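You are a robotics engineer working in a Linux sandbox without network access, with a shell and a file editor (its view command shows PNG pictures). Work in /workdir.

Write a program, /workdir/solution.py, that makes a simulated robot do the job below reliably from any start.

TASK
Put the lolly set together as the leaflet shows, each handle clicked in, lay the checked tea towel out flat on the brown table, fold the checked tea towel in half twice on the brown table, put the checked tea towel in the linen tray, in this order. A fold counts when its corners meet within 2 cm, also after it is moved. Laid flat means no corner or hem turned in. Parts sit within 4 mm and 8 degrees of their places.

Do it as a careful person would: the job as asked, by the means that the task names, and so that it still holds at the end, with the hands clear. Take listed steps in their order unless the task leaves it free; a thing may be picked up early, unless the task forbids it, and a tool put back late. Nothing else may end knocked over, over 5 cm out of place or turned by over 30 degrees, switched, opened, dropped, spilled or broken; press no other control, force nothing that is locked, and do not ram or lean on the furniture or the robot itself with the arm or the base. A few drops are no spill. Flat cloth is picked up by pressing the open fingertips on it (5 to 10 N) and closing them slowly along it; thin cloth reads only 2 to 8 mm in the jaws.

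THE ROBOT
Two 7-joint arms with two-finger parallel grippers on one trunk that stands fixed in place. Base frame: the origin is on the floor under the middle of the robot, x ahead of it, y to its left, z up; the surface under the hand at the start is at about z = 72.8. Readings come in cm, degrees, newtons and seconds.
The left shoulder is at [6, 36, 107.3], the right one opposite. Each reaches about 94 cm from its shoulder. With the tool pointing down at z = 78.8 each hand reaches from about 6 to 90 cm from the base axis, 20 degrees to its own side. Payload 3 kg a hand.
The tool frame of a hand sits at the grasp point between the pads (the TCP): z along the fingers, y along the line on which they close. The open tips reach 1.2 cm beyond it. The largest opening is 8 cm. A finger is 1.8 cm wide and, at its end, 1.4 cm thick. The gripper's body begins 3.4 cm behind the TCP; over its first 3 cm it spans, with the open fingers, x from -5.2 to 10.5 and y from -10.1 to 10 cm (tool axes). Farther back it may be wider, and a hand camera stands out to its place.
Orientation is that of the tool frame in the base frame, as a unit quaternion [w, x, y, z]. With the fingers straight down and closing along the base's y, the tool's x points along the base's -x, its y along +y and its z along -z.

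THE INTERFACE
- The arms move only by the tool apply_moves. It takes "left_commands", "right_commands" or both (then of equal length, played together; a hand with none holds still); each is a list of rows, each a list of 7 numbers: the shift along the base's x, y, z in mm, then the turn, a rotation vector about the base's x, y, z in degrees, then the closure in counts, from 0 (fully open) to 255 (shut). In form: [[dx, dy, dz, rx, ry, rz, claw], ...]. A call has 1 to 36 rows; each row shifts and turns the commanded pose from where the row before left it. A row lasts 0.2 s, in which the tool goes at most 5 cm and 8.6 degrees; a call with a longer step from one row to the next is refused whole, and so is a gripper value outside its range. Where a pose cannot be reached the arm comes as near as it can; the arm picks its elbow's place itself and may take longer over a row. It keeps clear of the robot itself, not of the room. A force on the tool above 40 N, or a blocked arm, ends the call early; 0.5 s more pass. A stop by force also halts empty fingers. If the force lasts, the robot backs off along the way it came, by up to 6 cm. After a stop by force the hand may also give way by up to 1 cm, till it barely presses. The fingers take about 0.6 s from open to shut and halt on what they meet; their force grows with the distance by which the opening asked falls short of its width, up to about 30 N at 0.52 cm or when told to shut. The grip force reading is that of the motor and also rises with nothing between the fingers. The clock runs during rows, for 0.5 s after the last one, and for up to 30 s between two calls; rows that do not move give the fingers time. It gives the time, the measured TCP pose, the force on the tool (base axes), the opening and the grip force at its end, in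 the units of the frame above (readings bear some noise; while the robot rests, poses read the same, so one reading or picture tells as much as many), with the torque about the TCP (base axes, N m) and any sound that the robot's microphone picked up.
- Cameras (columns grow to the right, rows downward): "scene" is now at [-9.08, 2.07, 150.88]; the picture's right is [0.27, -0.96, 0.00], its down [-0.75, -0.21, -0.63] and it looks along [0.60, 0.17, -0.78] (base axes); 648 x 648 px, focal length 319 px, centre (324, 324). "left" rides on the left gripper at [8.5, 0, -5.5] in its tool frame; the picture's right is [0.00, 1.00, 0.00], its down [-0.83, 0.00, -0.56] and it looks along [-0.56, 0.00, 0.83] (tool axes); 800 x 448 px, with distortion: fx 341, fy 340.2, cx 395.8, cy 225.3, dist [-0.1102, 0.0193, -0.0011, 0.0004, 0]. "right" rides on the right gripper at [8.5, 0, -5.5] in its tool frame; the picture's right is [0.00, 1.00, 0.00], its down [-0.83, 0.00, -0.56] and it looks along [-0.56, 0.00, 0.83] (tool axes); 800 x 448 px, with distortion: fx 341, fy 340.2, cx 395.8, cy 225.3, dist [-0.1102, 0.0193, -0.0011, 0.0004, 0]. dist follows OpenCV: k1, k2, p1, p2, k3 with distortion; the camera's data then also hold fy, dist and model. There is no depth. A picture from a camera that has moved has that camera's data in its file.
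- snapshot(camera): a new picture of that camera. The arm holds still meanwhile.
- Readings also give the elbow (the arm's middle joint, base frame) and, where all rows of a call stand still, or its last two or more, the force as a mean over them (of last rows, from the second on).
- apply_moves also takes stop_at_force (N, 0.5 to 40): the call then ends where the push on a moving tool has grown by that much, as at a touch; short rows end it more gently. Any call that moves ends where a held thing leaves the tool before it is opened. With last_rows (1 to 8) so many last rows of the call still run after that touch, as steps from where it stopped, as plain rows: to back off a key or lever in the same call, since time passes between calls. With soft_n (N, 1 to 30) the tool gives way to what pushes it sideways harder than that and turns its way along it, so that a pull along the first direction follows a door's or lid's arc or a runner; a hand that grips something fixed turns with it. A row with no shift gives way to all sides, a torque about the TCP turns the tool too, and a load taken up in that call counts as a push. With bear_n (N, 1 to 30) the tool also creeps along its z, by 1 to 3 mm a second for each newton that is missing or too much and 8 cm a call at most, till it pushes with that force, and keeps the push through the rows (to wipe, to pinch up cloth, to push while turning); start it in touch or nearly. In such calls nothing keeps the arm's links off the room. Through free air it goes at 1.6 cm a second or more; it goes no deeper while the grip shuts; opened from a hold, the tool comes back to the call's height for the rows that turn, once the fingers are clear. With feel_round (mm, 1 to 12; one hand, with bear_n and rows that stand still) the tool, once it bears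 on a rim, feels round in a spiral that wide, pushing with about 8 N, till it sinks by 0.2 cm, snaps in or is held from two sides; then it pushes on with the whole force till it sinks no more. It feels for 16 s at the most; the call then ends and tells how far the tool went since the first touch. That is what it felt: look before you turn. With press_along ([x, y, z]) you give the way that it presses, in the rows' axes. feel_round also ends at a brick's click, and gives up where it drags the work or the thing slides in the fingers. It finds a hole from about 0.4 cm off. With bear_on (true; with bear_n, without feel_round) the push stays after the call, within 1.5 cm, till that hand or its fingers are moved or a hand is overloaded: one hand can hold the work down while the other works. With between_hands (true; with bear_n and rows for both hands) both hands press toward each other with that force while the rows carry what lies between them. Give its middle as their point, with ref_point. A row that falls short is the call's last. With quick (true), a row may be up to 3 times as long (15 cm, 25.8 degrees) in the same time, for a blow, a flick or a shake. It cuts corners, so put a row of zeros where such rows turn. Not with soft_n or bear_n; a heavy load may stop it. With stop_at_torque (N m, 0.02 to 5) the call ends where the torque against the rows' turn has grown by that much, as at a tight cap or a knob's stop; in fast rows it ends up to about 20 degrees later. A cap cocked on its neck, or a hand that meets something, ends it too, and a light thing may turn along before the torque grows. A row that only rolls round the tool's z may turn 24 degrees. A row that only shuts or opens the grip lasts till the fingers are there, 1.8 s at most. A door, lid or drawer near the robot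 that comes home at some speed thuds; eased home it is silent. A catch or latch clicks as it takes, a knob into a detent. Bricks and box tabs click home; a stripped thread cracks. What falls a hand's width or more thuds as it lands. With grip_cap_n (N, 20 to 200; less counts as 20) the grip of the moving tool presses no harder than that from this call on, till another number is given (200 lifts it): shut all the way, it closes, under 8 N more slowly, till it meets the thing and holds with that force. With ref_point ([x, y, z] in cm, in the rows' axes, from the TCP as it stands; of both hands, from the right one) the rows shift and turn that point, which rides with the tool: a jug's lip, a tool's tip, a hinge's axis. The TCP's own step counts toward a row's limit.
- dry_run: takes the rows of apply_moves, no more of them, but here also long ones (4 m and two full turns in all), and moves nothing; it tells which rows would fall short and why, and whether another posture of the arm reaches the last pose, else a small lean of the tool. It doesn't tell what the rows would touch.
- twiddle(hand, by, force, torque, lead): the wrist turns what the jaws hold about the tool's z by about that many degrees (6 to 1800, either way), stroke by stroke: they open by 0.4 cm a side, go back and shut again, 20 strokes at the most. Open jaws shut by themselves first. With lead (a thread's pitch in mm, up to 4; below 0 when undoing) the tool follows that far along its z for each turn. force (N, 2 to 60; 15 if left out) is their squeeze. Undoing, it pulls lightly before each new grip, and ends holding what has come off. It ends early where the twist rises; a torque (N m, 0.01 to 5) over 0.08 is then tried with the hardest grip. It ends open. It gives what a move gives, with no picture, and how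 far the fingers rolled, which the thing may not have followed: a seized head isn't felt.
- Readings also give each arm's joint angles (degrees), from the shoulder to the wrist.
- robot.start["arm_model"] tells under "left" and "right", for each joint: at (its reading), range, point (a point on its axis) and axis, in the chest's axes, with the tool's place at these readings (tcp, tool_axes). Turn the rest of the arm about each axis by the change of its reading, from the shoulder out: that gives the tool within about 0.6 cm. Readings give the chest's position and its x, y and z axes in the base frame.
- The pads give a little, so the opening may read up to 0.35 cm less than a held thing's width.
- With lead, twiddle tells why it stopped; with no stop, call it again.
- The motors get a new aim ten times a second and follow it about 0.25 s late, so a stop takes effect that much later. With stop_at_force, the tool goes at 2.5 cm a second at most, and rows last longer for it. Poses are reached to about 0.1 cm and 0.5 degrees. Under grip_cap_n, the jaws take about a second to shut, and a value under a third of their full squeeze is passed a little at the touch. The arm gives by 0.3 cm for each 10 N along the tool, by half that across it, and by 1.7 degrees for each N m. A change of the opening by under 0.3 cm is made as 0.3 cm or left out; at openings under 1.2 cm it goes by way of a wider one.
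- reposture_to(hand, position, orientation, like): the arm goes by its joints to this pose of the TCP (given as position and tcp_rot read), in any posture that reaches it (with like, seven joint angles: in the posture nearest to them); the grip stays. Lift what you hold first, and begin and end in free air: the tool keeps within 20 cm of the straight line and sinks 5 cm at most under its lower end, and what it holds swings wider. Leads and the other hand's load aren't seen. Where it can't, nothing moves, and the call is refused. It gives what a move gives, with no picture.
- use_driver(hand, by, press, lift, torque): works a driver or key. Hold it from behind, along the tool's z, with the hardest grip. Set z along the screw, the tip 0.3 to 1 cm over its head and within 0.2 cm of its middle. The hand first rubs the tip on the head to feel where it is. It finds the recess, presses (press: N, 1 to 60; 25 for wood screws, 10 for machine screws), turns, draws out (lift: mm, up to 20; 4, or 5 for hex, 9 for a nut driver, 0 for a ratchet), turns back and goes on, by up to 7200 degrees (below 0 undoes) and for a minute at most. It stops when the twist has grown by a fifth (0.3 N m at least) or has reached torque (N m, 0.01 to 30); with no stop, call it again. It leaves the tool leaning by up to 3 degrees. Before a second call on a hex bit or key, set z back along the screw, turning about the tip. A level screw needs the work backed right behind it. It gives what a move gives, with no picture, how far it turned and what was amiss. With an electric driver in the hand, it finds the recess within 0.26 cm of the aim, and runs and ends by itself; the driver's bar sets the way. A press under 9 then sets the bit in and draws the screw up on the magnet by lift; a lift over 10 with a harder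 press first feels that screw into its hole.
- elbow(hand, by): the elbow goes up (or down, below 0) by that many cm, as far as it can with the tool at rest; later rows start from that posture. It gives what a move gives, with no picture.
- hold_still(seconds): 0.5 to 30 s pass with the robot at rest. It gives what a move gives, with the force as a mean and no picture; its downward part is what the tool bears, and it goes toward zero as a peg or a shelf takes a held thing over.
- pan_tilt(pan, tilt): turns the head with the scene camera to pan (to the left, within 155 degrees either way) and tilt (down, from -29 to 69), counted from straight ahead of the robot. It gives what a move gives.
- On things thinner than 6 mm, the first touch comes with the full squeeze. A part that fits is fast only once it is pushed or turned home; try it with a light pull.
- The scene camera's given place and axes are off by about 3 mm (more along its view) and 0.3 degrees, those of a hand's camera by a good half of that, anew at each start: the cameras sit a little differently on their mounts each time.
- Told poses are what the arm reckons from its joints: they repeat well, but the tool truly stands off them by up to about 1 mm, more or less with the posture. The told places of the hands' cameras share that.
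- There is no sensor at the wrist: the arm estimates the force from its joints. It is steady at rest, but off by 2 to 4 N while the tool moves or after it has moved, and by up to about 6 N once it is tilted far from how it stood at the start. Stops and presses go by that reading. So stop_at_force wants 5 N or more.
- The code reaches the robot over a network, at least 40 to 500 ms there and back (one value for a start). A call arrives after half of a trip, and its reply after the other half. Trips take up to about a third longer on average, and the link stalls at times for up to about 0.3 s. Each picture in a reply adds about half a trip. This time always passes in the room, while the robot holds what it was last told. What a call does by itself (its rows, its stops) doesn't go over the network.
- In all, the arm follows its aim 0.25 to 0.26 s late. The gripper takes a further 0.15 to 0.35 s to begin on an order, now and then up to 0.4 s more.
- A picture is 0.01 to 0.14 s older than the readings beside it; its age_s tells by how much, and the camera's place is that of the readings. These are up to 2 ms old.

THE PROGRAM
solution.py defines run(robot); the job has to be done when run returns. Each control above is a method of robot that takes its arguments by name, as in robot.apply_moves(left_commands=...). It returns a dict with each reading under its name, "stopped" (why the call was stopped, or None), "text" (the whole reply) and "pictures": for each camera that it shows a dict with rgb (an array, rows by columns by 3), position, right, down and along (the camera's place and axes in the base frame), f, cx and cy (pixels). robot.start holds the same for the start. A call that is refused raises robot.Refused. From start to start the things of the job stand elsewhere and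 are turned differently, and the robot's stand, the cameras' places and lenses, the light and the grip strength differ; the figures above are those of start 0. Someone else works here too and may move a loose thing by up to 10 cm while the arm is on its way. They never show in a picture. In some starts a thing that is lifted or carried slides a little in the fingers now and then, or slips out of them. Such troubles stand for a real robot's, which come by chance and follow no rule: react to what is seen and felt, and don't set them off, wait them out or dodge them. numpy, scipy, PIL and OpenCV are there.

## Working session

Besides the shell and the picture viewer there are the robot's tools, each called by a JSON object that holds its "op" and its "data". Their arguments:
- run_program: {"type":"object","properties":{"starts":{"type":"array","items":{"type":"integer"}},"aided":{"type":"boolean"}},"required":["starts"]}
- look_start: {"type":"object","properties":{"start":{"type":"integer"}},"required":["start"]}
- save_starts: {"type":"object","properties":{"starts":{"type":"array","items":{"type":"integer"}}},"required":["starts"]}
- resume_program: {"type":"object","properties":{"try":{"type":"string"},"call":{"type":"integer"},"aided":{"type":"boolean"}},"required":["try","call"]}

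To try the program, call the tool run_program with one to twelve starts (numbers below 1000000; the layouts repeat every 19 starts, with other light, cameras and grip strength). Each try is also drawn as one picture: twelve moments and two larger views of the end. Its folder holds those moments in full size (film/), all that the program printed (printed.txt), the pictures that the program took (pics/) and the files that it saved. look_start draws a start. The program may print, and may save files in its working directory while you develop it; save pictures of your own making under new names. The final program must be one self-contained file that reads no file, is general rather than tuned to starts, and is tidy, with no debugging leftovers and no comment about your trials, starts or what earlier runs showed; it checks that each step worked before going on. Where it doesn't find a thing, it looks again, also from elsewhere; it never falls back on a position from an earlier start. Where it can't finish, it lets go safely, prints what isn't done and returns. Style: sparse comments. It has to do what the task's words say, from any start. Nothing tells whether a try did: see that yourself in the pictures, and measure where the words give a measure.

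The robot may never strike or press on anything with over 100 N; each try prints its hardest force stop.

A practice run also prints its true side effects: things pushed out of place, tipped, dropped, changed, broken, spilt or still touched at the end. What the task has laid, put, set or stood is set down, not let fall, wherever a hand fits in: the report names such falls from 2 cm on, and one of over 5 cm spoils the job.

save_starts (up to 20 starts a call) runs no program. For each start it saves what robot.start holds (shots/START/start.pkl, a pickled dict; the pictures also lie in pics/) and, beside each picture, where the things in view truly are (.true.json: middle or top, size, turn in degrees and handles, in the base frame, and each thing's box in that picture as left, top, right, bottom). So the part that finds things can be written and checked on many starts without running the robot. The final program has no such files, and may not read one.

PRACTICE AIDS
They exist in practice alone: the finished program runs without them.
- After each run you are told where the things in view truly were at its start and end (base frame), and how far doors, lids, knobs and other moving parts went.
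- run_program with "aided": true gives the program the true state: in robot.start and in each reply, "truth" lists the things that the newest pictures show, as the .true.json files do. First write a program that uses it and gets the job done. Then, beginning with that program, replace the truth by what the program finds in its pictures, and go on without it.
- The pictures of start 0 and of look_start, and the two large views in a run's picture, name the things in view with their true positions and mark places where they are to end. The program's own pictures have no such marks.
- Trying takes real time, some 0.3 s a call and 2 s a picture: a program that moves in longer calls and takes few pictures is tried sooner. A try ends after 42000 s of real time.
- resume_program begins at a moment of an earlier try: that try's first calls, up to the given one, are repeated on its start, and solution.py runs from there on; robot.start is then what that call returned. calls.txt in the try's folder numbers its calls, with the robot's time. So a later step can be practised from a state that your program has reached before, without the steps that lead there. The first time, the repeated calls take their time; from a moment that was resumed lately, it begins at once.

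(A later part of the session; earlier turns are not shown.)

View /workdir/dev/a.png

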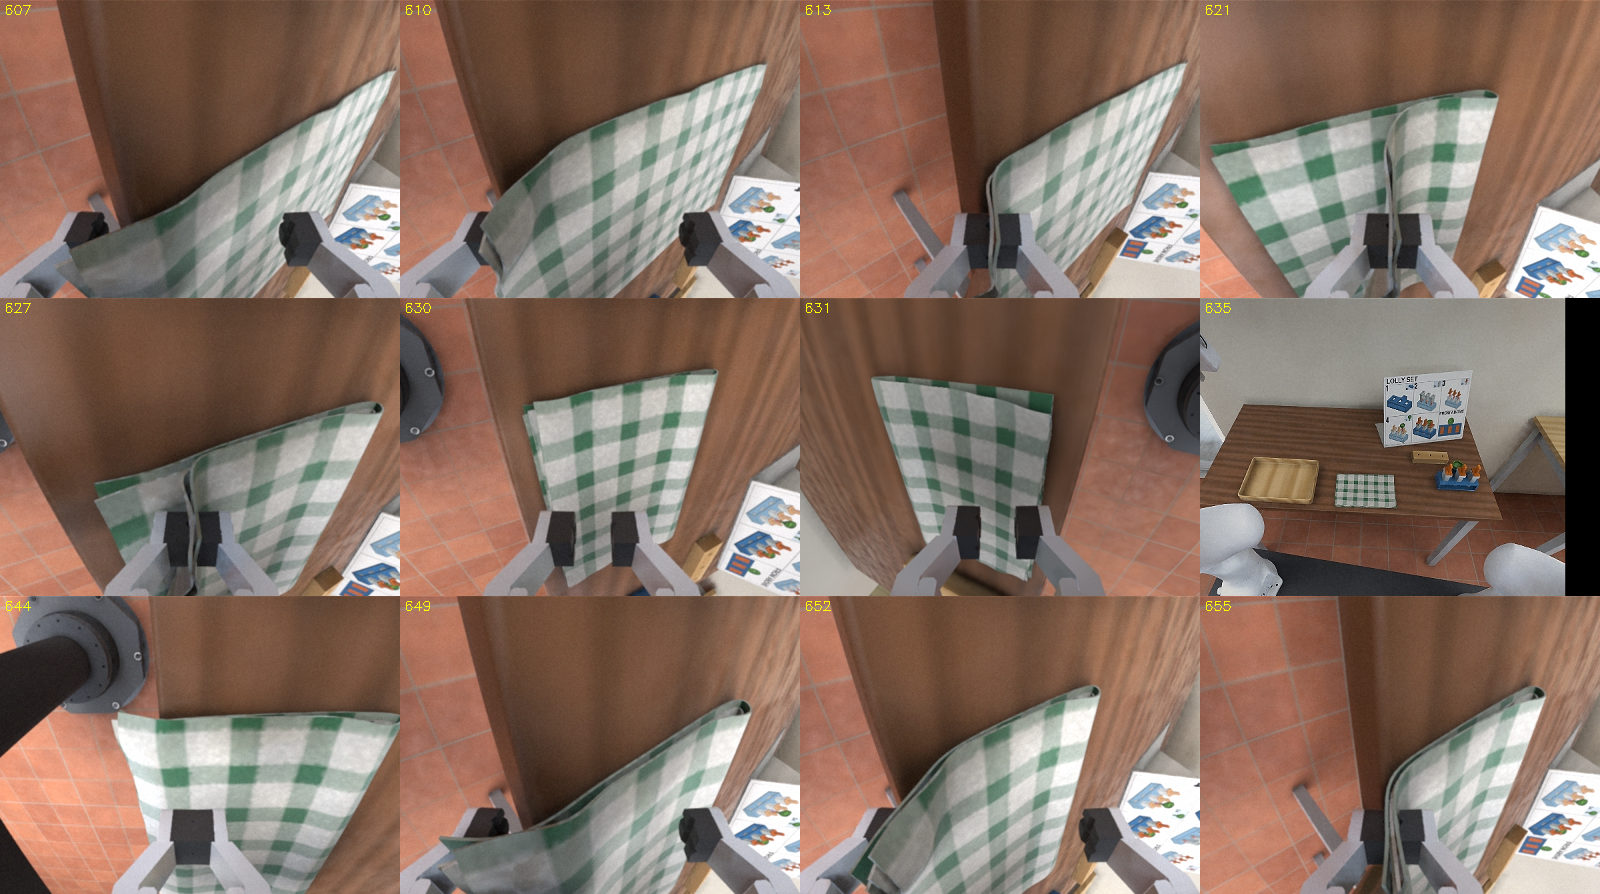

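```bash
cd /workdir/dev; tail -32 x24.py; sed -n 1,400p ../src/16_world.py | grep -n "def find_tray" -A45
```

```text
def experiment(room,rig):
    locate_tray(room); S=Folding(room); h='left'
    for s,d,e,tilt,force,drift in PAR['tests']:
        c=true(S,'start'); a,b=(c[0]+c[3])/2,(c[1]+c[2])/2; n=np.cross(Z,unit(b-a)); n*=np.sign(n@-Y); t=unit(a-b)
        m=(a+b)/2+s*t; w=d+e; st=S.stances(h,m+(d-e)/2*n,n,w,90)[0]
        tool=frame(st.tool[:3,3],rot(np.cross(n,Z),tilt)@st.tool[:3,:3]); tool=shifted(tool,(room.z-min(f.lowest for f in fingers(tool,w)))*Z)
        rig.asked[h]=w; room.travel({h:shifted(tool,5*Z)},{h:st.joints}); rig.move(h,shifted(tool,1.3*Z),speed=.5,settle=0); rig.probe(h,shifted(tool,-.6*Z),.16,6)
        z0=rig.place(h)[2]-tool[2,3]; sh=np.array([1,1,1,1,*np.linspace(1,0,int(2*w)+2),0,0]); rows=[]
        for k,x in enumerate(sh): rig.asked[h]=x*w; rows.append(rig.row(h,drift*w/2*n*(sh[max(k-2,0)]-sh[max(k-1,0)])))
        stop=rig.send({h:rows},bear_n=force,press_along=[0,0,-1]); z1=rig.place(h)[2]-tool[2,3]; o1=rig.opening(h)
        p=rig.pose(h); rig.move(h,shifted(p,3*Z),speed=1); rig.look(h); log((s,d,e,tilt,force,drift),'z %.2f %.2f'%(z0,z1),'tipdir %.2f'%(tool[:3,2]@n),o1,rig.opening(h),(stop or '')[:40])
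        rig.move(h,shifted(p,0.6*Z-(drift*w/2+(d-e)/2+.3)*n),speed=.7); rig.grip(h,3.0,wait=2); rig.move(h,shifted(rig.pose(h),8*Z),speed=2)
76:def find_tray(picture, table, expected=None):
77-    plan = Plan(table.pose, (0, 70), (-68, 68), 0.5)
78-    wood = cv2.GaussianBlur(plan.lay(picture, colour_map(picture, "wood"), 2.5), (0, 0), 1.5) > 0.35
79-    wood = largest(morph(ndimage.binary_fill_holes(wood), cv2.MORPH_OPEN, 3), wood)
80-    trays = [Thing(TRAY, expected.pose)] if expected else []
81-    if wood.sum() > 1600:
82-        middle, turn, _, _ = rectangle(plan.place(cells_of(wood)))
83-        trays.append(Thing(TRAY, frame(middle, rot(Z, turn))))
84-    shares = [fit(tray, [(picture, hiders(picture))], (2, 2, 0, 0, 0, 5)) for tray in trays]
85-    log("tray shares", np.array(shares))  #D
86-    return trays[np.argmax(shares)] if max(shares, default=0) > 0.4 else None
87-
88-
89-def find_leaflet(picture, table):
90-    plan = Plan(table.pose, (25, 66), (-64, 64), 0.5)
91-    covered = (plan.lay(picture, colour_map(picture, "pale")) > 0.5) & ~(plan.lay(picture, towel_map(picture)) > 0.5)
92-    sheet = largest(morph(morph(covered, cv2.MORPH_CLOSE, 1), cv2.MORPH_OPEN, 1))
93-    lines = np.flatnonzero(sheet.any(1))
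94-    if len(lines) < 40:
95-        return None
96-    foot = plan.place(np.column_stack([sheet[lines].argmax(1), lines]))
97-    on_line = max((np.abs((foot - a) @ np.cross(unit(b - a), Z)) < 0.6 for a, b in zip(foot, foot[25:])), key=np.sum)
98-    first, last = foot[on_line][[0, -1]]
99-    along = unit(last - first)
100-    leaflet = Thing(LEAFLET, aim(last - 21 * along + 9.65 * np.cross(along, Z), Z, np.cross(along, Z)))
101-    fit(leaflet, [(picture, ())], (1, 1, 0, 0, 0, 2), reaches=(5, 3))
102-    return leaflet
103-
104-
105-def find_heap(picture, table):
106-    """Points that fill the crumpled towel."""
107-    plan = Plan(table.pose, (0, 70), (-50, 64), 1.5)
108-    footprint = plan.lay(picture, towel_map(picture)) > 0.5
109-    return np.vstack([plan.points[footprint & (plan.lay(picture, towel_map(picture), z) > 0.5)] + z * Z for z in (0.5, 2, 3.5)])
110-
111-
112-def coverage(thing, pictures, others):
113-    """Share of the thing's unhidden outside that shows its colour."""
114-    inner = thing.middle + 0.85 * (thing.skin - thing.middle)
115-    seen = [np.zeros(1)]
116-    for picture in pictures:
117-        shown = picture.inside(picture.project(inner))
118-        for other in hiders(picture, others):
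119-            shown &= other.entry(picture.eye, inner, 0.1) > 1
120-        if shown.any():
121-            seen.append(sample(colour_map(picture, thing.shape.colour), picture.project(inner[shown])))
```

```bash
cd /workdir; cat src/22_lolly.py
```

```text
# ---------------------------------------------------------------- the lolly set

class Assembly:
    """The right hand picks each part, the left holds it while the right takes it anew, the right sets it in."""

    def __init__(self, room):
        self.room, self.rig = room, room.rig
        self.misses = []

    def run(self):
        for _ in range(14):
            try:
                pictures = self.survey()
                if self.straighten(pictures):
                    continue
                if len(self.room.seated) == len(SEATS) and not self.make_room():
                    return
                for index in range(len(SEATS)):
                    if index not in self.room.seated:
                        self.fill(index)
            except Failure as trouble:
                print(f"Lolly set: {trouble}; looking again.")
                log("TROUBLE", trouble)  #D
                self.recover()
        raise Failure("the lolly set is not complete")

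    def seat(self, index):
        return self.room.stand.pose @ SEATS[index][1]

    def survey(self):
        room, pictures = self.room, []
        for across, distance, yaws in ((-31, 50, (45, 0, -45)), (-8, 46, (60, 15)), (-45, 42, (20, -25)), (-31, 40, (75, -70))):
            pictures += room.look_at("right", apply(room.table.pose, [24, across, 0]), distance, yaws)
            if not room.felt:
                room.feel_table(pictures)
            self.take_stock(pictures)
            log("stock", list(room.seated), " ".join(f"{t.shape.name[0]}{np.round(t.middle[:2], 1)}{angle_between(t.pose[:3, 2], Z):.0f}{'L' * t.leaning}" for t in [room.stand, room.block] + room.loose if t), room.z)  #D
            dump(room, f"room{CALLS[0]}.pkl")  #D
            if room.stand and len(room.loose) + len(room.seated) == len(SEATS):
                break
        if room.stand is None:
            raise Failure("the lolly stand was not found")
        return pictures

    def take_stock(self, pictures):
        room = self.room
        if room.stand and fit(room.stand, [(p, hiders(p, room.things())) for p in pictures], (0.6, 0.6, 0, 0, 0, 3)) < 0.6:
            room.stand = None
        room.block, room.loose, room.seated = None, [], {}
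        room.stand = room.stand or find(STAND, pictures, room.table, room.things())
        if room.stand is None:
            return
        room.stand.pose[2, 3] = room.z
        room.block = find(BLOCK, pictures, room.table, room.things())
        expected = [Thing(shape, self.seat(k)) for k, (shape, _) in enumerate(SEATS)]
        for index in reversed(range(len(SEATS))):
            if coverage(expected[index], pictures, room.things()) > 0.55:
                room.seated[index] = expected[index]
        for index in reversed(range(len(SEATS))):
            part = None if index in room.seated else find(SEATS[index][0], pictures, room.table, room.things())
            if part:
                room.loose.append(part)

    def straighten(self, pictures):
        """Sets a mould upright that leans in its hole; tells whether there was one."""
        room, rig = self.room, self.rig
        for index, part in room.seated.items():
            if part.shape is HANDLE or part.shape is MOULD and index + 3 not in room.seated:
                seen = Thing(part.shape, part.pose)
                fit(seen, [(p, hiders(p, room.things(part))) for p in pictures], (0, 0, 0, 5, 8, 0),
                    frame(at_height(part.middle, room.z + 4), part.pose[:3, :3]), (8, 5, 3))
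                log("  lean", index, gap(seen.pose, part.pose)[1])  #D
                grasp = SETTINGS[part.shape][0]
                setting = self.setting_pose(index, grasp.pose, grasp.width + 1.6)
                if gap(seen.pose, part.pose)[1] > 5.5 and setting:
                    rig.asked["right"] = grasp.width + (3.6 if part.shape is HANDLE else 2.2)
                    room.travel({"right": shifted(setting[0], 6 * Z)}, {"right": setting[1]})
                    if rig.probe("right", shifted(setting[0], 0.3 * Z), 0.5, 8):
                        raise Failure(f"the fingers met something on the way to a {part.shape.name}")
                    rig.grip("right", grasp.opening)
                    self.close_on("right", part, grasp)
                    self.let_go("right", 1.0)
                    return True
        return False

    def make_room(self):
        """Slides the finished set aside if it stands where the towel is to lie; tells whether it did."""
        room, rig, stand = self.room, self.rig, self.room.stand
        load = [stand, *room.seated.values()]
        sheet = Thing(SHEET, room.towel_site(load)[0])
        rim = stand.skin[np.abs(STAND.skin[:, 2] - 1) < 0.45]
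        now = sheet.distance(rim).min()
        log("room", now)  #D
        if now > 9:
            return False
        others = [t for t in room.things() if t not in load]
        points, moves = skin_of(others), []
        for x, y, turn in itertools.product(range(-30, 21, 2), range(-40, 1, 2), (0, 12, -12, 24, -24)):
            pose = frame(stand.pose[:3, 3] + [x, y, 0], rot(Z, turn) @ stand.pose[:3, :3])
            there = apply(pose @ inverse(stand.pose), rim)
            free = min(sheet.distance(there).min(), 12)
            if free > now + 2 and room.rim_distance(there).min() > 2.5:
                cost = np.hypot(x, y) + abs(turn) / 5 - 4 * free
                moves += [(cost, blend(stand.pose, pose, 0.5), pose), (cost + 3, shifted(pose, [-0.2 * x, -0.8 * y, 0]), pose)]
        plans = sorted((plan for g in SHIFTS[STAND] for plan in self.pick_plans("right", stand, [g])), key=lambda plan: plan[0])
        for _, bend, pose in sorted(moves, key=lambda move: move[0]):
            steps = [blend(a, b, share) @ inverse(stand.pose) for a, b in ((stand.pose, bend), (bend, pose))
                     for share in np.linspace(0.2, 1, 5)]
            if min(clearance(others, apply(step, rim)) for step in steps) < min(1.2, clearance(others, rim)):
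                continue
            for plan in plans:
                tools = [step @ stand.pose @ plan[3].pose for step in steps]
                joints, slack = rig.arms["right"].solve(tools + [backed(tools[-1], 9)], plan[4])
                if slack.min() > 6 and all(min(clearance(hand_parts(t, OPEN), points), room.arm_room("right", q, points)) > 0.6
                                           for t, q in zip(tools, joints)):
                    self.take(*plan[1:])
                    hold = room.carried.pop("right")[1]
                    log("slide stand", stand.middle, pose[:3, 3], gap(pose, stand.pose))  #D
                    rig.move("right", [shifted(p @ hold, 0.1 * Z) for p in (stand.pose, bend, pose)], speed=0.8, turn=2.0)
                    stand.pose = rig.pose("right") @ inverse(hold)
                    self.reseat()
                    self.let_go("right", 1.4)
                    return True
        return False

    def fill(self, index):
        shape = SEATS[index][0]
        settings = [g for g in SETTINGS[shape] if self.setting_pose(index, g.pose, g.width)]
        if not settings:
            raise Failure(f"the place of a {shape.name} is out of reach")
        relays = [Grasp(r.pose, r.width, r.cost + self.next_grasp(r, settings)[0]) for r in RELAYS[shape]]
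        parts = [part for part in self.room.loose if part.shape is shape]
        plans = [plan for part in parts for plan in self.pick_plans("right", part, PICKS[shape], relays)]
        if min((plan[0] for plan in plans), default=np.inf) > 1.0 + 0.5 * (shape is not HANDLE):
            shifts = [plan for part in parts for hand in HANDS for plan in self.pick_plans(hand, part, SHIFTS[shape])]
            if not shifts:
                raise Failure(f"no {shape.name} is within reach")
            self.pick(*min(shifts, key=lambda plan: plan[0])[1:])
            raise Failure(f"a {shape.name} has to be put down where there is more room")
        log("fill", index, "cost", min(plans, key=lambda plan: plan[0])[0])  #D
        self.pick(*min(plans, key=lambda plan: plan[0])[1:])
        self.hand_over("right", relays)
        self.hand_over("left", settings)
        self.insert(index)

    @staticmethod
    def next_grasp(held, choices):
        """The best grasp for the second hand beside the first, with its cost."""
        best = (np.inf, None)
        for grasp in sorted(choices, key=lambda g: g.cost):
            if grasp.cost >= best[0]:
                break
            cost = grasp.cost + tightness(hand_gap(held.pose, held.width, grasp.pose, grasp.width), 1.0)
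            if cost < best[0]:
                best = cost, grasp
        return best

    def pick_plans(self, hand, part, choices, relays=None):
        room, arm = self.room, self.rig.arms[hand]
        picks = [g for g in choices if (part.pose @ g.pose)[2, 2] < (-0.6 if relays else -0.45)]
        tools = [self.pick_pose(part, g) for g in picks]
        if not picks:
            return []
        joints, slack = arm.solve(tools)
        slack = np.minimum(slack, arm.solve([backed(t, 10) for t in tools], joints)[1])
        points, plans = room.obstacles(part), []
        costs = [g.cost + max(20 - s, 0) / 30 + 0.4 * sum(np.less(gap(tool, miss), (1.5, 20)).all() for miss in self.misses)
                 for g, s, tool in zip(picks, slack, tools)]
        for k in np.argsort(costs):
            if slack[k] < 4 or any(plan[0] <= costs[k] for plan in plans):
                continue
            parts = [p for back in (0, 3, 6, 10) for p in hand_parts(backed(tools[k], back), picks[k].opening)]
            free = min(clearance(parts, points), parts[2].lowest - room.z, room.arm_room(hand, joints[k], points))
            if gap(tools[k], part.pose @ picks[k].pose)[0] > 0.9 or free > 0 and clearance(parts, part.skin) < 0.15:
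                continue
            cost = costs[k] + tightness(free, 1.2) + 0.5 * (clearance(parts, room.heap) < 0)
            if np.isfinite(cost) and relays:
                cost += self.next_grasp(picks[k], relays)[0]
            if np.isfinite(cost):
                plans.append((cost, hand, part, picks[k], joints[k]))
        return plans

    def pick_pose(self, part, grasp):
        tool = part.pose @ grasp.pose
        lowest = min(f.lowest for f in fingers(tool, grasp.opening))
        return shifted(tool, max(0.0, self.room.z + 0.15 - lowest) * Z)

    def take(self, hand, part, grasp, joints):
        room, rig = self.room, self.rig
        log("  pick", hand, part.middle, grasp.pose[:3, 3], grasp.pose[:3, 2], grasp.width)  #D
        rig.asked[hand] = grasp.opening
        self.misses.append(self.pick_pose(part, grasp))
        room.travel({hand: backed(self.pick_pose(part, grasp), 10), OTHER[hand]: room.home(OTHER[hand])}, {hand: joints})
        planned = part.middle
        for back in (2.5, 0.0):
            picture = rig.look(hand)
            share = fit(part, [(picture, hiders(picture, room.things()))],
                        (0.4, 0.4, 0.2, 5, 5, 5) if part.leaning else (0.6, 0.6, 0.03, 0, 0, 6), reaches=(14, 8, 4, 3))
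            log("  pick look", round(share, 2), part.middle - planned)  #D
            if share < 0.45 or norm(planned - part.middle) > 0.9:
                raise Failure(f"a {part.shape.name} is not where it was")
            tool = backed(self.pick_pose(part, grasp), back)
            rig.probe(hand, tool, 0.5, 8)
            if not rig.is_at(hand, tool, 0.4):
                raise Failure(f"the fingers met something on the way to a {part.shape.name}")
        self.close_on(hand, part, grasp)
        self.misses.pop()

    def pick(self, hand, part, grasp, joints):
        room, rig = self.room, self.rig
        self.take(hand, part, grasp, joints)
        room.loose.remove(part)
        if clearance([room.stand], part.skin) < 0.5:
            # The stand's sides are open, and a part may reach under its top.
            points = skin_of(room.solids(hand, rig.pose(hand)))
            away = max((2.5 * heading(a) for a in range(0, 360, 20)), key=lambda by: clearance(room.things(), points + by))
            room.go({hand: shifted(rig.pose(hand), away + 0.1 * Z)}, speed=0.6)
        room.go({hand: shifted(rig.pose(hand), 2 * Z)}, speed=1.0)

    def close_on(self, hand, part, grasp):
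        width = self.rig.grip(hand, 0.0)
        log("  closed", hand, width, grasp.width, self.rig.force(hand))  #D
        if not max(grasp.width - 0.5, 0.05) < width < grasp.span + 0.4:
            self.rig.grip(hand, grasp.opening)
            raise Failure(f"the {hand} hand did not get hold of a {part.shape.name}")
        self.room.carried[hand] = part.shape, inverse(part.pose) @ self.rig.pose(hand)

    def watch(self, hand, pictures):
        """Finds how the part truly sits in the hand, where it may have slid or turned."""
        room, rig = self.room, self.rig
        shape, hold = room.carried[hand]
        tool = pictures[0].tool
        views = [(p, hiders(p, room.things()) + hand_parts(rig.pose(OTHER[p.camera]), rig.opening(OTHER[p.camera])))
                 for p in pictures]
        note('watch', hand=hand, shape=shape.name, hold=hold, n=len(pictures), poses={h: rig.pose(h) for h in HANDS}, openings={h: rig.opening(h) for h in HANDS}, things=[(t.shape.name, t.pose) for t in room.things()])  #D
        best, top = None, 0.0
        slides = [(0, 0, 0)] + list(itertools.product((0, 0.7, -0.7), (0, 0.7, -0.5), (0, 18, -18)))[1:]
        for x, z, turn in slides:
            part = Thing(shape, tool @ twist([x, 0, z, 0, turn, 0]) @ inverse(hold))
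            share = fit(part, views, (0.3, 0.08, 0.3, 1.5, 6, 1.5), tool, (14, 8, 5, 3), shape is MOULD)
            if share > top + 0.08:
                best, top = part, share
            if top > 0.72:
                break
        if top < 0.4:
            raise Failure(f"the {shape.name} is not to be seen in the {hand} hand")
        slip = inverse(tool) @ best.pose @ hold  #D
        log("  watch", hand, round(top, 2), slip[:3, 3], rotvec(slip[:3, :3]), (x, z, turn))  #D
        room.carried[hand] = shape, inverse(best.pose) @ tool
        return best

    def meeting(self, giver, shape, holds):
        """A pose of the part, low over the middle of the table, at which both hands reach their holds with ease."""
        room, rig = self.room, self.rig
        spots, rim, free = room.free_spots((44, 78), (-26, 24))
        ground = (0.45 * np.maximum(20 - rim, 0) + 0.35 * np.maximum(8 - free, 0) + 0.05 * norm(spots[:, :2] - [56, 0])
                  + 0.05 * norm((spots - rig.place(giver))[:, :2]))
        left, right = holds["left"][:3, 2], holds["right"][:3, 2]
        level = aim((0, 0, 0), -Z, Y)[:3, :3] @ aim((0, 0, 0), right + left + 1e-3, right - left)[:3, :3].T
        body = skin_of([p for h in HANDS for back in (0, 5, 10) for p in hand_parts(backed(holds[h], back), 5.0)])
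        body = 1.5 * np.unique(np.round((np.vstack([body, shape.skin]) - shape.middle) / 1.5), axis=0)
        relief, poses, costs = room.relief(), [], []
        for yaw, pitch, roll in itertools.product((0, 20, -20, 40, -40), (0, 18, -18, 36), (0, 15, -15)):
            R = rot(Z, yaw) @ rot(Y, -pitch) @ rot(X, roll) @ level
            low = (body @ R.T)[body @ R[2] < 9]
            heights = (relief(spots[:, None] + low) - low[:, 2]).max(1)
            here = ground + heights + 0.02 * (abs(yaw) + abs(pitch) + abs(roll))
            for _ in range(5):
                k = here.argmin()
                poses.append(frame(spots[k] + heights[k] * Z - R @ shape.middle, R))
                costs.append(here[k])
                here[norm(spots - spots[k]) < 9] = np.inf
        costs, joints, withdrawn = np.array(costs), {}, {}
        for hand in HANDS:
            tools = [pose @ holds[hand] for pose in poses]
            joints[hand], slack = rig.arms[hand].solve(tools)
            withdrawn[hand], spare = rig.arms[hand].solve([backed(t, 13) for t in tools], joints[hand])
            slack = np.minimum(slack, spare)
            costs += np.where(slack < 8, np.inf, 0.3 * np.maximum(22 - slack, 0))
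            costs += 0.01 * np.abs(joints[hand] - rig.joints(hand)).max(1)
        points = room.obstacles()
        for k in np.argsort(costs)[:np.isfinite(costs).sum()]:
            chosen = {h: joints[h][k] for h in HANDS}
            if min(room.room_between(chosen), *(room.arm_room(h, q[h][k], points) for h in HANDS for q in (joints, withdrawn))) > 2:
                return poses[k], chosen
        raise Failure("the hands find no place to meet")

    def hand_over(self, giver, choices):
        room, rig, taker = self.room, self.rig, OTHER[giver]
        shape, hold = room.carried[giver]
        _, grasp = self.next_grasp(Grasp(hold, rig.opening(giver), 0), choices)
        if grasp is None:
            raise Failure(f"the {shape.name} leaves no room for the {taker} hand")
        pose, joints = self.meeting(giver, shape, {giver: hold, taker: grasp.pose})
        log("  meet", giver, round(_, 2), apply(pose, shape.middle) - room.z * Z, "rim", round(room.rim_distance(pose[None, :3, 3])[0]), grasp.pose[:3, 3], grasp.pose[:3, 2])  #D
        rig.asked[taker] = grasp.opening
        room.travel({giver: pose @ hold, taker: backed(pose @ grasp.pose, 13)}, joints)
        room.go({taker: backed(pose @ grasp.pose, 6)}, speed=2.0)
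        part = self.watch(giver, [rig.look(giver), rig.look(taker)])
        tool = part.pose @ grasp.pose
        if hand_gap(rig.pose(giver), rig.opening(giver), tool, grasp.width) < 0.05:
            raise Failure(f"the {shape.name} has slid too far in the {giver} hand")
        room.go({taker: backed(tool, 2)}, speed=2.0, settle=0)
        if rig.probe(taker, tool, 0.5, 8) and not rig.is_at(taker, tool, 0.3):
            raise Failure(f"the {taker} hand met something on the way to the {shape.name}")
        self.close_on(taker, part, grasp)
        rig.grip(giver, rig.opening(giver) + 2 * JAW_ROOM)
        del room.carried[giver]
        room.go({giver: backed(rig.pose(giver), 13)}, speed=2.5)

    def setting_pose(self, index, hold, width):
        """The easiest tool pose, with its joints, that puts a part held in this way in its seat."""
        room, arm = self.room, self.rig.arms["right"]
        tools = [self.seat(index) @ turn @ hold for turn in symmetries(SEATS[index][0])]
        joints, slack = arm.solve(tools)
        slack = np.minimum(slack, arm.solve([shifted(t, 9 * Z) for t in tools], joints)[1])
        points, costs = room.obstacles(room.seated.get(index)), []
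        for tool, q, s in zip(tools, joints, slack):
            free = min(room.hand_room(hand_parts(tool, width + 1.0), points), room.arm_room("right", q, points))
            costs.append(np.inf if s < 3 else tightness(free, 0.8) + max(25 - s, 0) / 20
                         + np.abs(q - self.rig.joints("right")).max() / 600)
        k = int(np.argmin(costs))
        return (tools[k], joints[k]) if np.isfinite(costs[k]) else None

    def follow_stand(self, picture, others):
        room, before = self.room, self.room.stand.pose
        views = [(picture, hiders(picture, room.things() + others))]
        share = fit(room.stand, views, (0.4, 0.4, 0, 0, 0, 2), reaches=(12, 6, 4, 3))
        log("  stand", round(share, 2), room.stand.pose[:3, 3] - before[:3, 3], gap(room.stand.pose, before)[1])  #D
        if share < 0.45:
            raise Failure("the stand is not where it was")
        self.reseat()

    def reseat(self):
        for index, part in self.room.seated.items():
            part.pose = self.seat(index)

    def insert(self, index):
        room, rig = self.room, self.rig
        shape, hold = room.carried["right"]
        setting = self.setting_pose(index, hold, rig.opening("right"))
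        if setting is None:
            raise Failure(f"the {shape.name} cannot be set in as it is held")
        turn = inverse(self.seat(index)) @ setting[0] @ inverse(hold)

        def goal(height):
            return shifted(self.seat(index) @ turn @ room.carried["right"][1], height * Z)

        room.travel({"right": goal(DEPTHS[shape] + 2.2), "left": room.home("left")}, {"right": setting[1]})
        for height in (DEPTHS[shape] + 0.9, DEPTHS[shape] + 0.4):
            picture = rig.look("right")
            self.follow_stand(picture, [self.watch("right", [picture])])
            room.go({"right": goal(height)}, speed=1.0)
        blocked = rig.probe("right", goal(0.4), 0.5, 8) and not rig.is_at("right", goal(0.4), 0.6)
        log("  in", rig.place("right") - goal(0)[:3, 3], rig.force("right"), blocked)  #D
        if blocked:
            rig.send({"right": [rig.row("right")] * 2}, bear_n=8, feel_round=5, press_along=[0, 0, -1])
            log("  felt", rig.place("right") - goal(0)[:3, 3], extra(rig))  #D
            if rig.place("right")[2] > goal(DEPTHS[shape] - 1.2)[2, 3]:
                raise Failure(f"the {shape.name} does not go into its place")
        if shape is HANDLE:
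            self.click(goal(0))
        else:
            rig.probe("right", goal(-1.0), 0.12, 7)
        log("  home", rig.place("right") - goal(0)[:3, 3], rig.force("right"), extra(rig)[:12])  #D
        if abs(rig.place("right")[2] - goal(0)[2, 3]) > 0.55:
            raise Failure(f"the {shape.name} does not sit in its place")
        self.let_go("right", 1.0)
        room.seated[index] = Thing(shape, self.seat(index))

    def click(self, home):
        rig = self.rig
        for force in (28, 34):
            if rig.place("right")[2] > home[2, 3] + 0.6:
                rig.send({"right": [rig.row("right")] * 2}, bear_n=force - 4, feel_round=4, press_along=[0, 0, -1])
                log("  felt plug", rig.place("right") - home[:3, 3], extra(rig))  #D
            if not rig.heard("snap", "click"):
                rig.move("right", shifted(rig.pose("right"), -2.8 * Z), speed=0.12, stop_at_force=force)
            if rig.heard("snap", "click"):
                return
        raise Failure("a handle did not click in")

    def let_go(self, hand, by):
        self.rig.grip(hand, min(self.rig.opening(hand) + by, OPEN))
        self.room.carried.pop(hand, None)
        self.room.go({hand: backed(self.rig.pose(hand), 9)}, speed=2.0)

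    def put_down(self, hand):
        """Sets the part in a hand on a free place of the table, as nearly at rest as the hold allows."""
        room, rig = self.room, self.rig
        shape, hold = room.carried[hand]
        stances = []
        for rest, turn, share in itertools.product(shape.rests, symmetries(shape), np.linspace(0, 1, 7)):
            tool = rest @ turn @ hold
            tilt = share * angle_between(tool[:3, 2], -Z)
            tool = frame(R=rot(np.cross(tool[:3, 2], -Z), tilt)) @ tool
            part = Thing(shape, tool @ inverse(hold))
            tool = shifted(tool, -at_height(part.middle, part.lowest))
            *tips, body = hand_parts(tool, rig.opening(hand) + 1.0)
            if min(body.lowest - 0.8, *(tip.lowest + 0.3 for tip in tips)) > 0 and tool[2, 2] < -0.45:
                stances.append((tilt + 20 * tool[2, 2], tool))
        stance = min(stances, key=lambda s: s[0], default=(0, down(TIP * Z)))[1]
        spots, rim, free = room.free_spots((38, 70), (-58, 12))
        worth = np.minimum(free, 13) + np.minimum(rim, 9) - 0.05 * norm(spots[:, :2] - [52, -25])
        worth -= np.maximum(norm((spots - rig.arms[hand].shoulder)[:, :2]) - 70, 0)
        tools = [frame(spot, rot(Z, yaw)) @ stance for spot in spots[np.argsort(-worth)[:60:4]] for yaw in range(0, 360, 20)]
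        joints, slack = rig.arms[hand].solve(tools)
        points = room.obstacles()
        costs = np.array([tightness(clearance(hand_parts(t, OPEN), points), 3.0) for t in tools]) + np.arange(len(tools)) / 200
        for k in np.argsort(costs + np.maximum(25 - slack, 0) / 20):
            if slack[k] > 4 and np.isfinite(costs[k]) and room.arm_room(hand, joints[k], points) > 1:
                room.travel({hand: shifted(tools[k], 3 * Z), OTHER[hand]: room.home(OTHER[hand])}, {hand: joints[k]})
                rig.probe(hand, shifted(tools[k], -1.0 * Z), 0.3, 6)
                log("  put down", hand, tools[k][:3, 3], rig.place(hand), tools[k][:3, 2])  #D
                return self.let_go(hand, 4.0)
        raise Failure(f"there is no room to put the {shape.name} down")

    def recover(self):
        room, rig = self.room, self.rig
        rig.rest()
        holders = [hand for hand in room.carried if rig.opening(hand) > 0.06][:1]
        room.carried = {hand: room.carried[hand] for hand in holders}
        for hand in set(HANDS) - set(holders):
            if rig.asked[hand] == 0:
                rig.grip(hand, rig.opening(hand) + 2 * JAW_ROOM)
            rig.move(hand, backed(rig.pose(hand), 8), speed=2.0)
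        for hand in holders:
            if room.hand_room(room.solids(hand, rig.pose(hand)), room.obstacles()) < 1:
                rig.move(hand, shifted(rig.pose(hand), 5 * Z), speed=1.5)
            self.put_down(hand)
        room.park()
        room.find_furniture()


def tightness(room, enough):
    return np.inf if room < 0.12 else 2 * max(1 - room / enough, 0) ** 2
```

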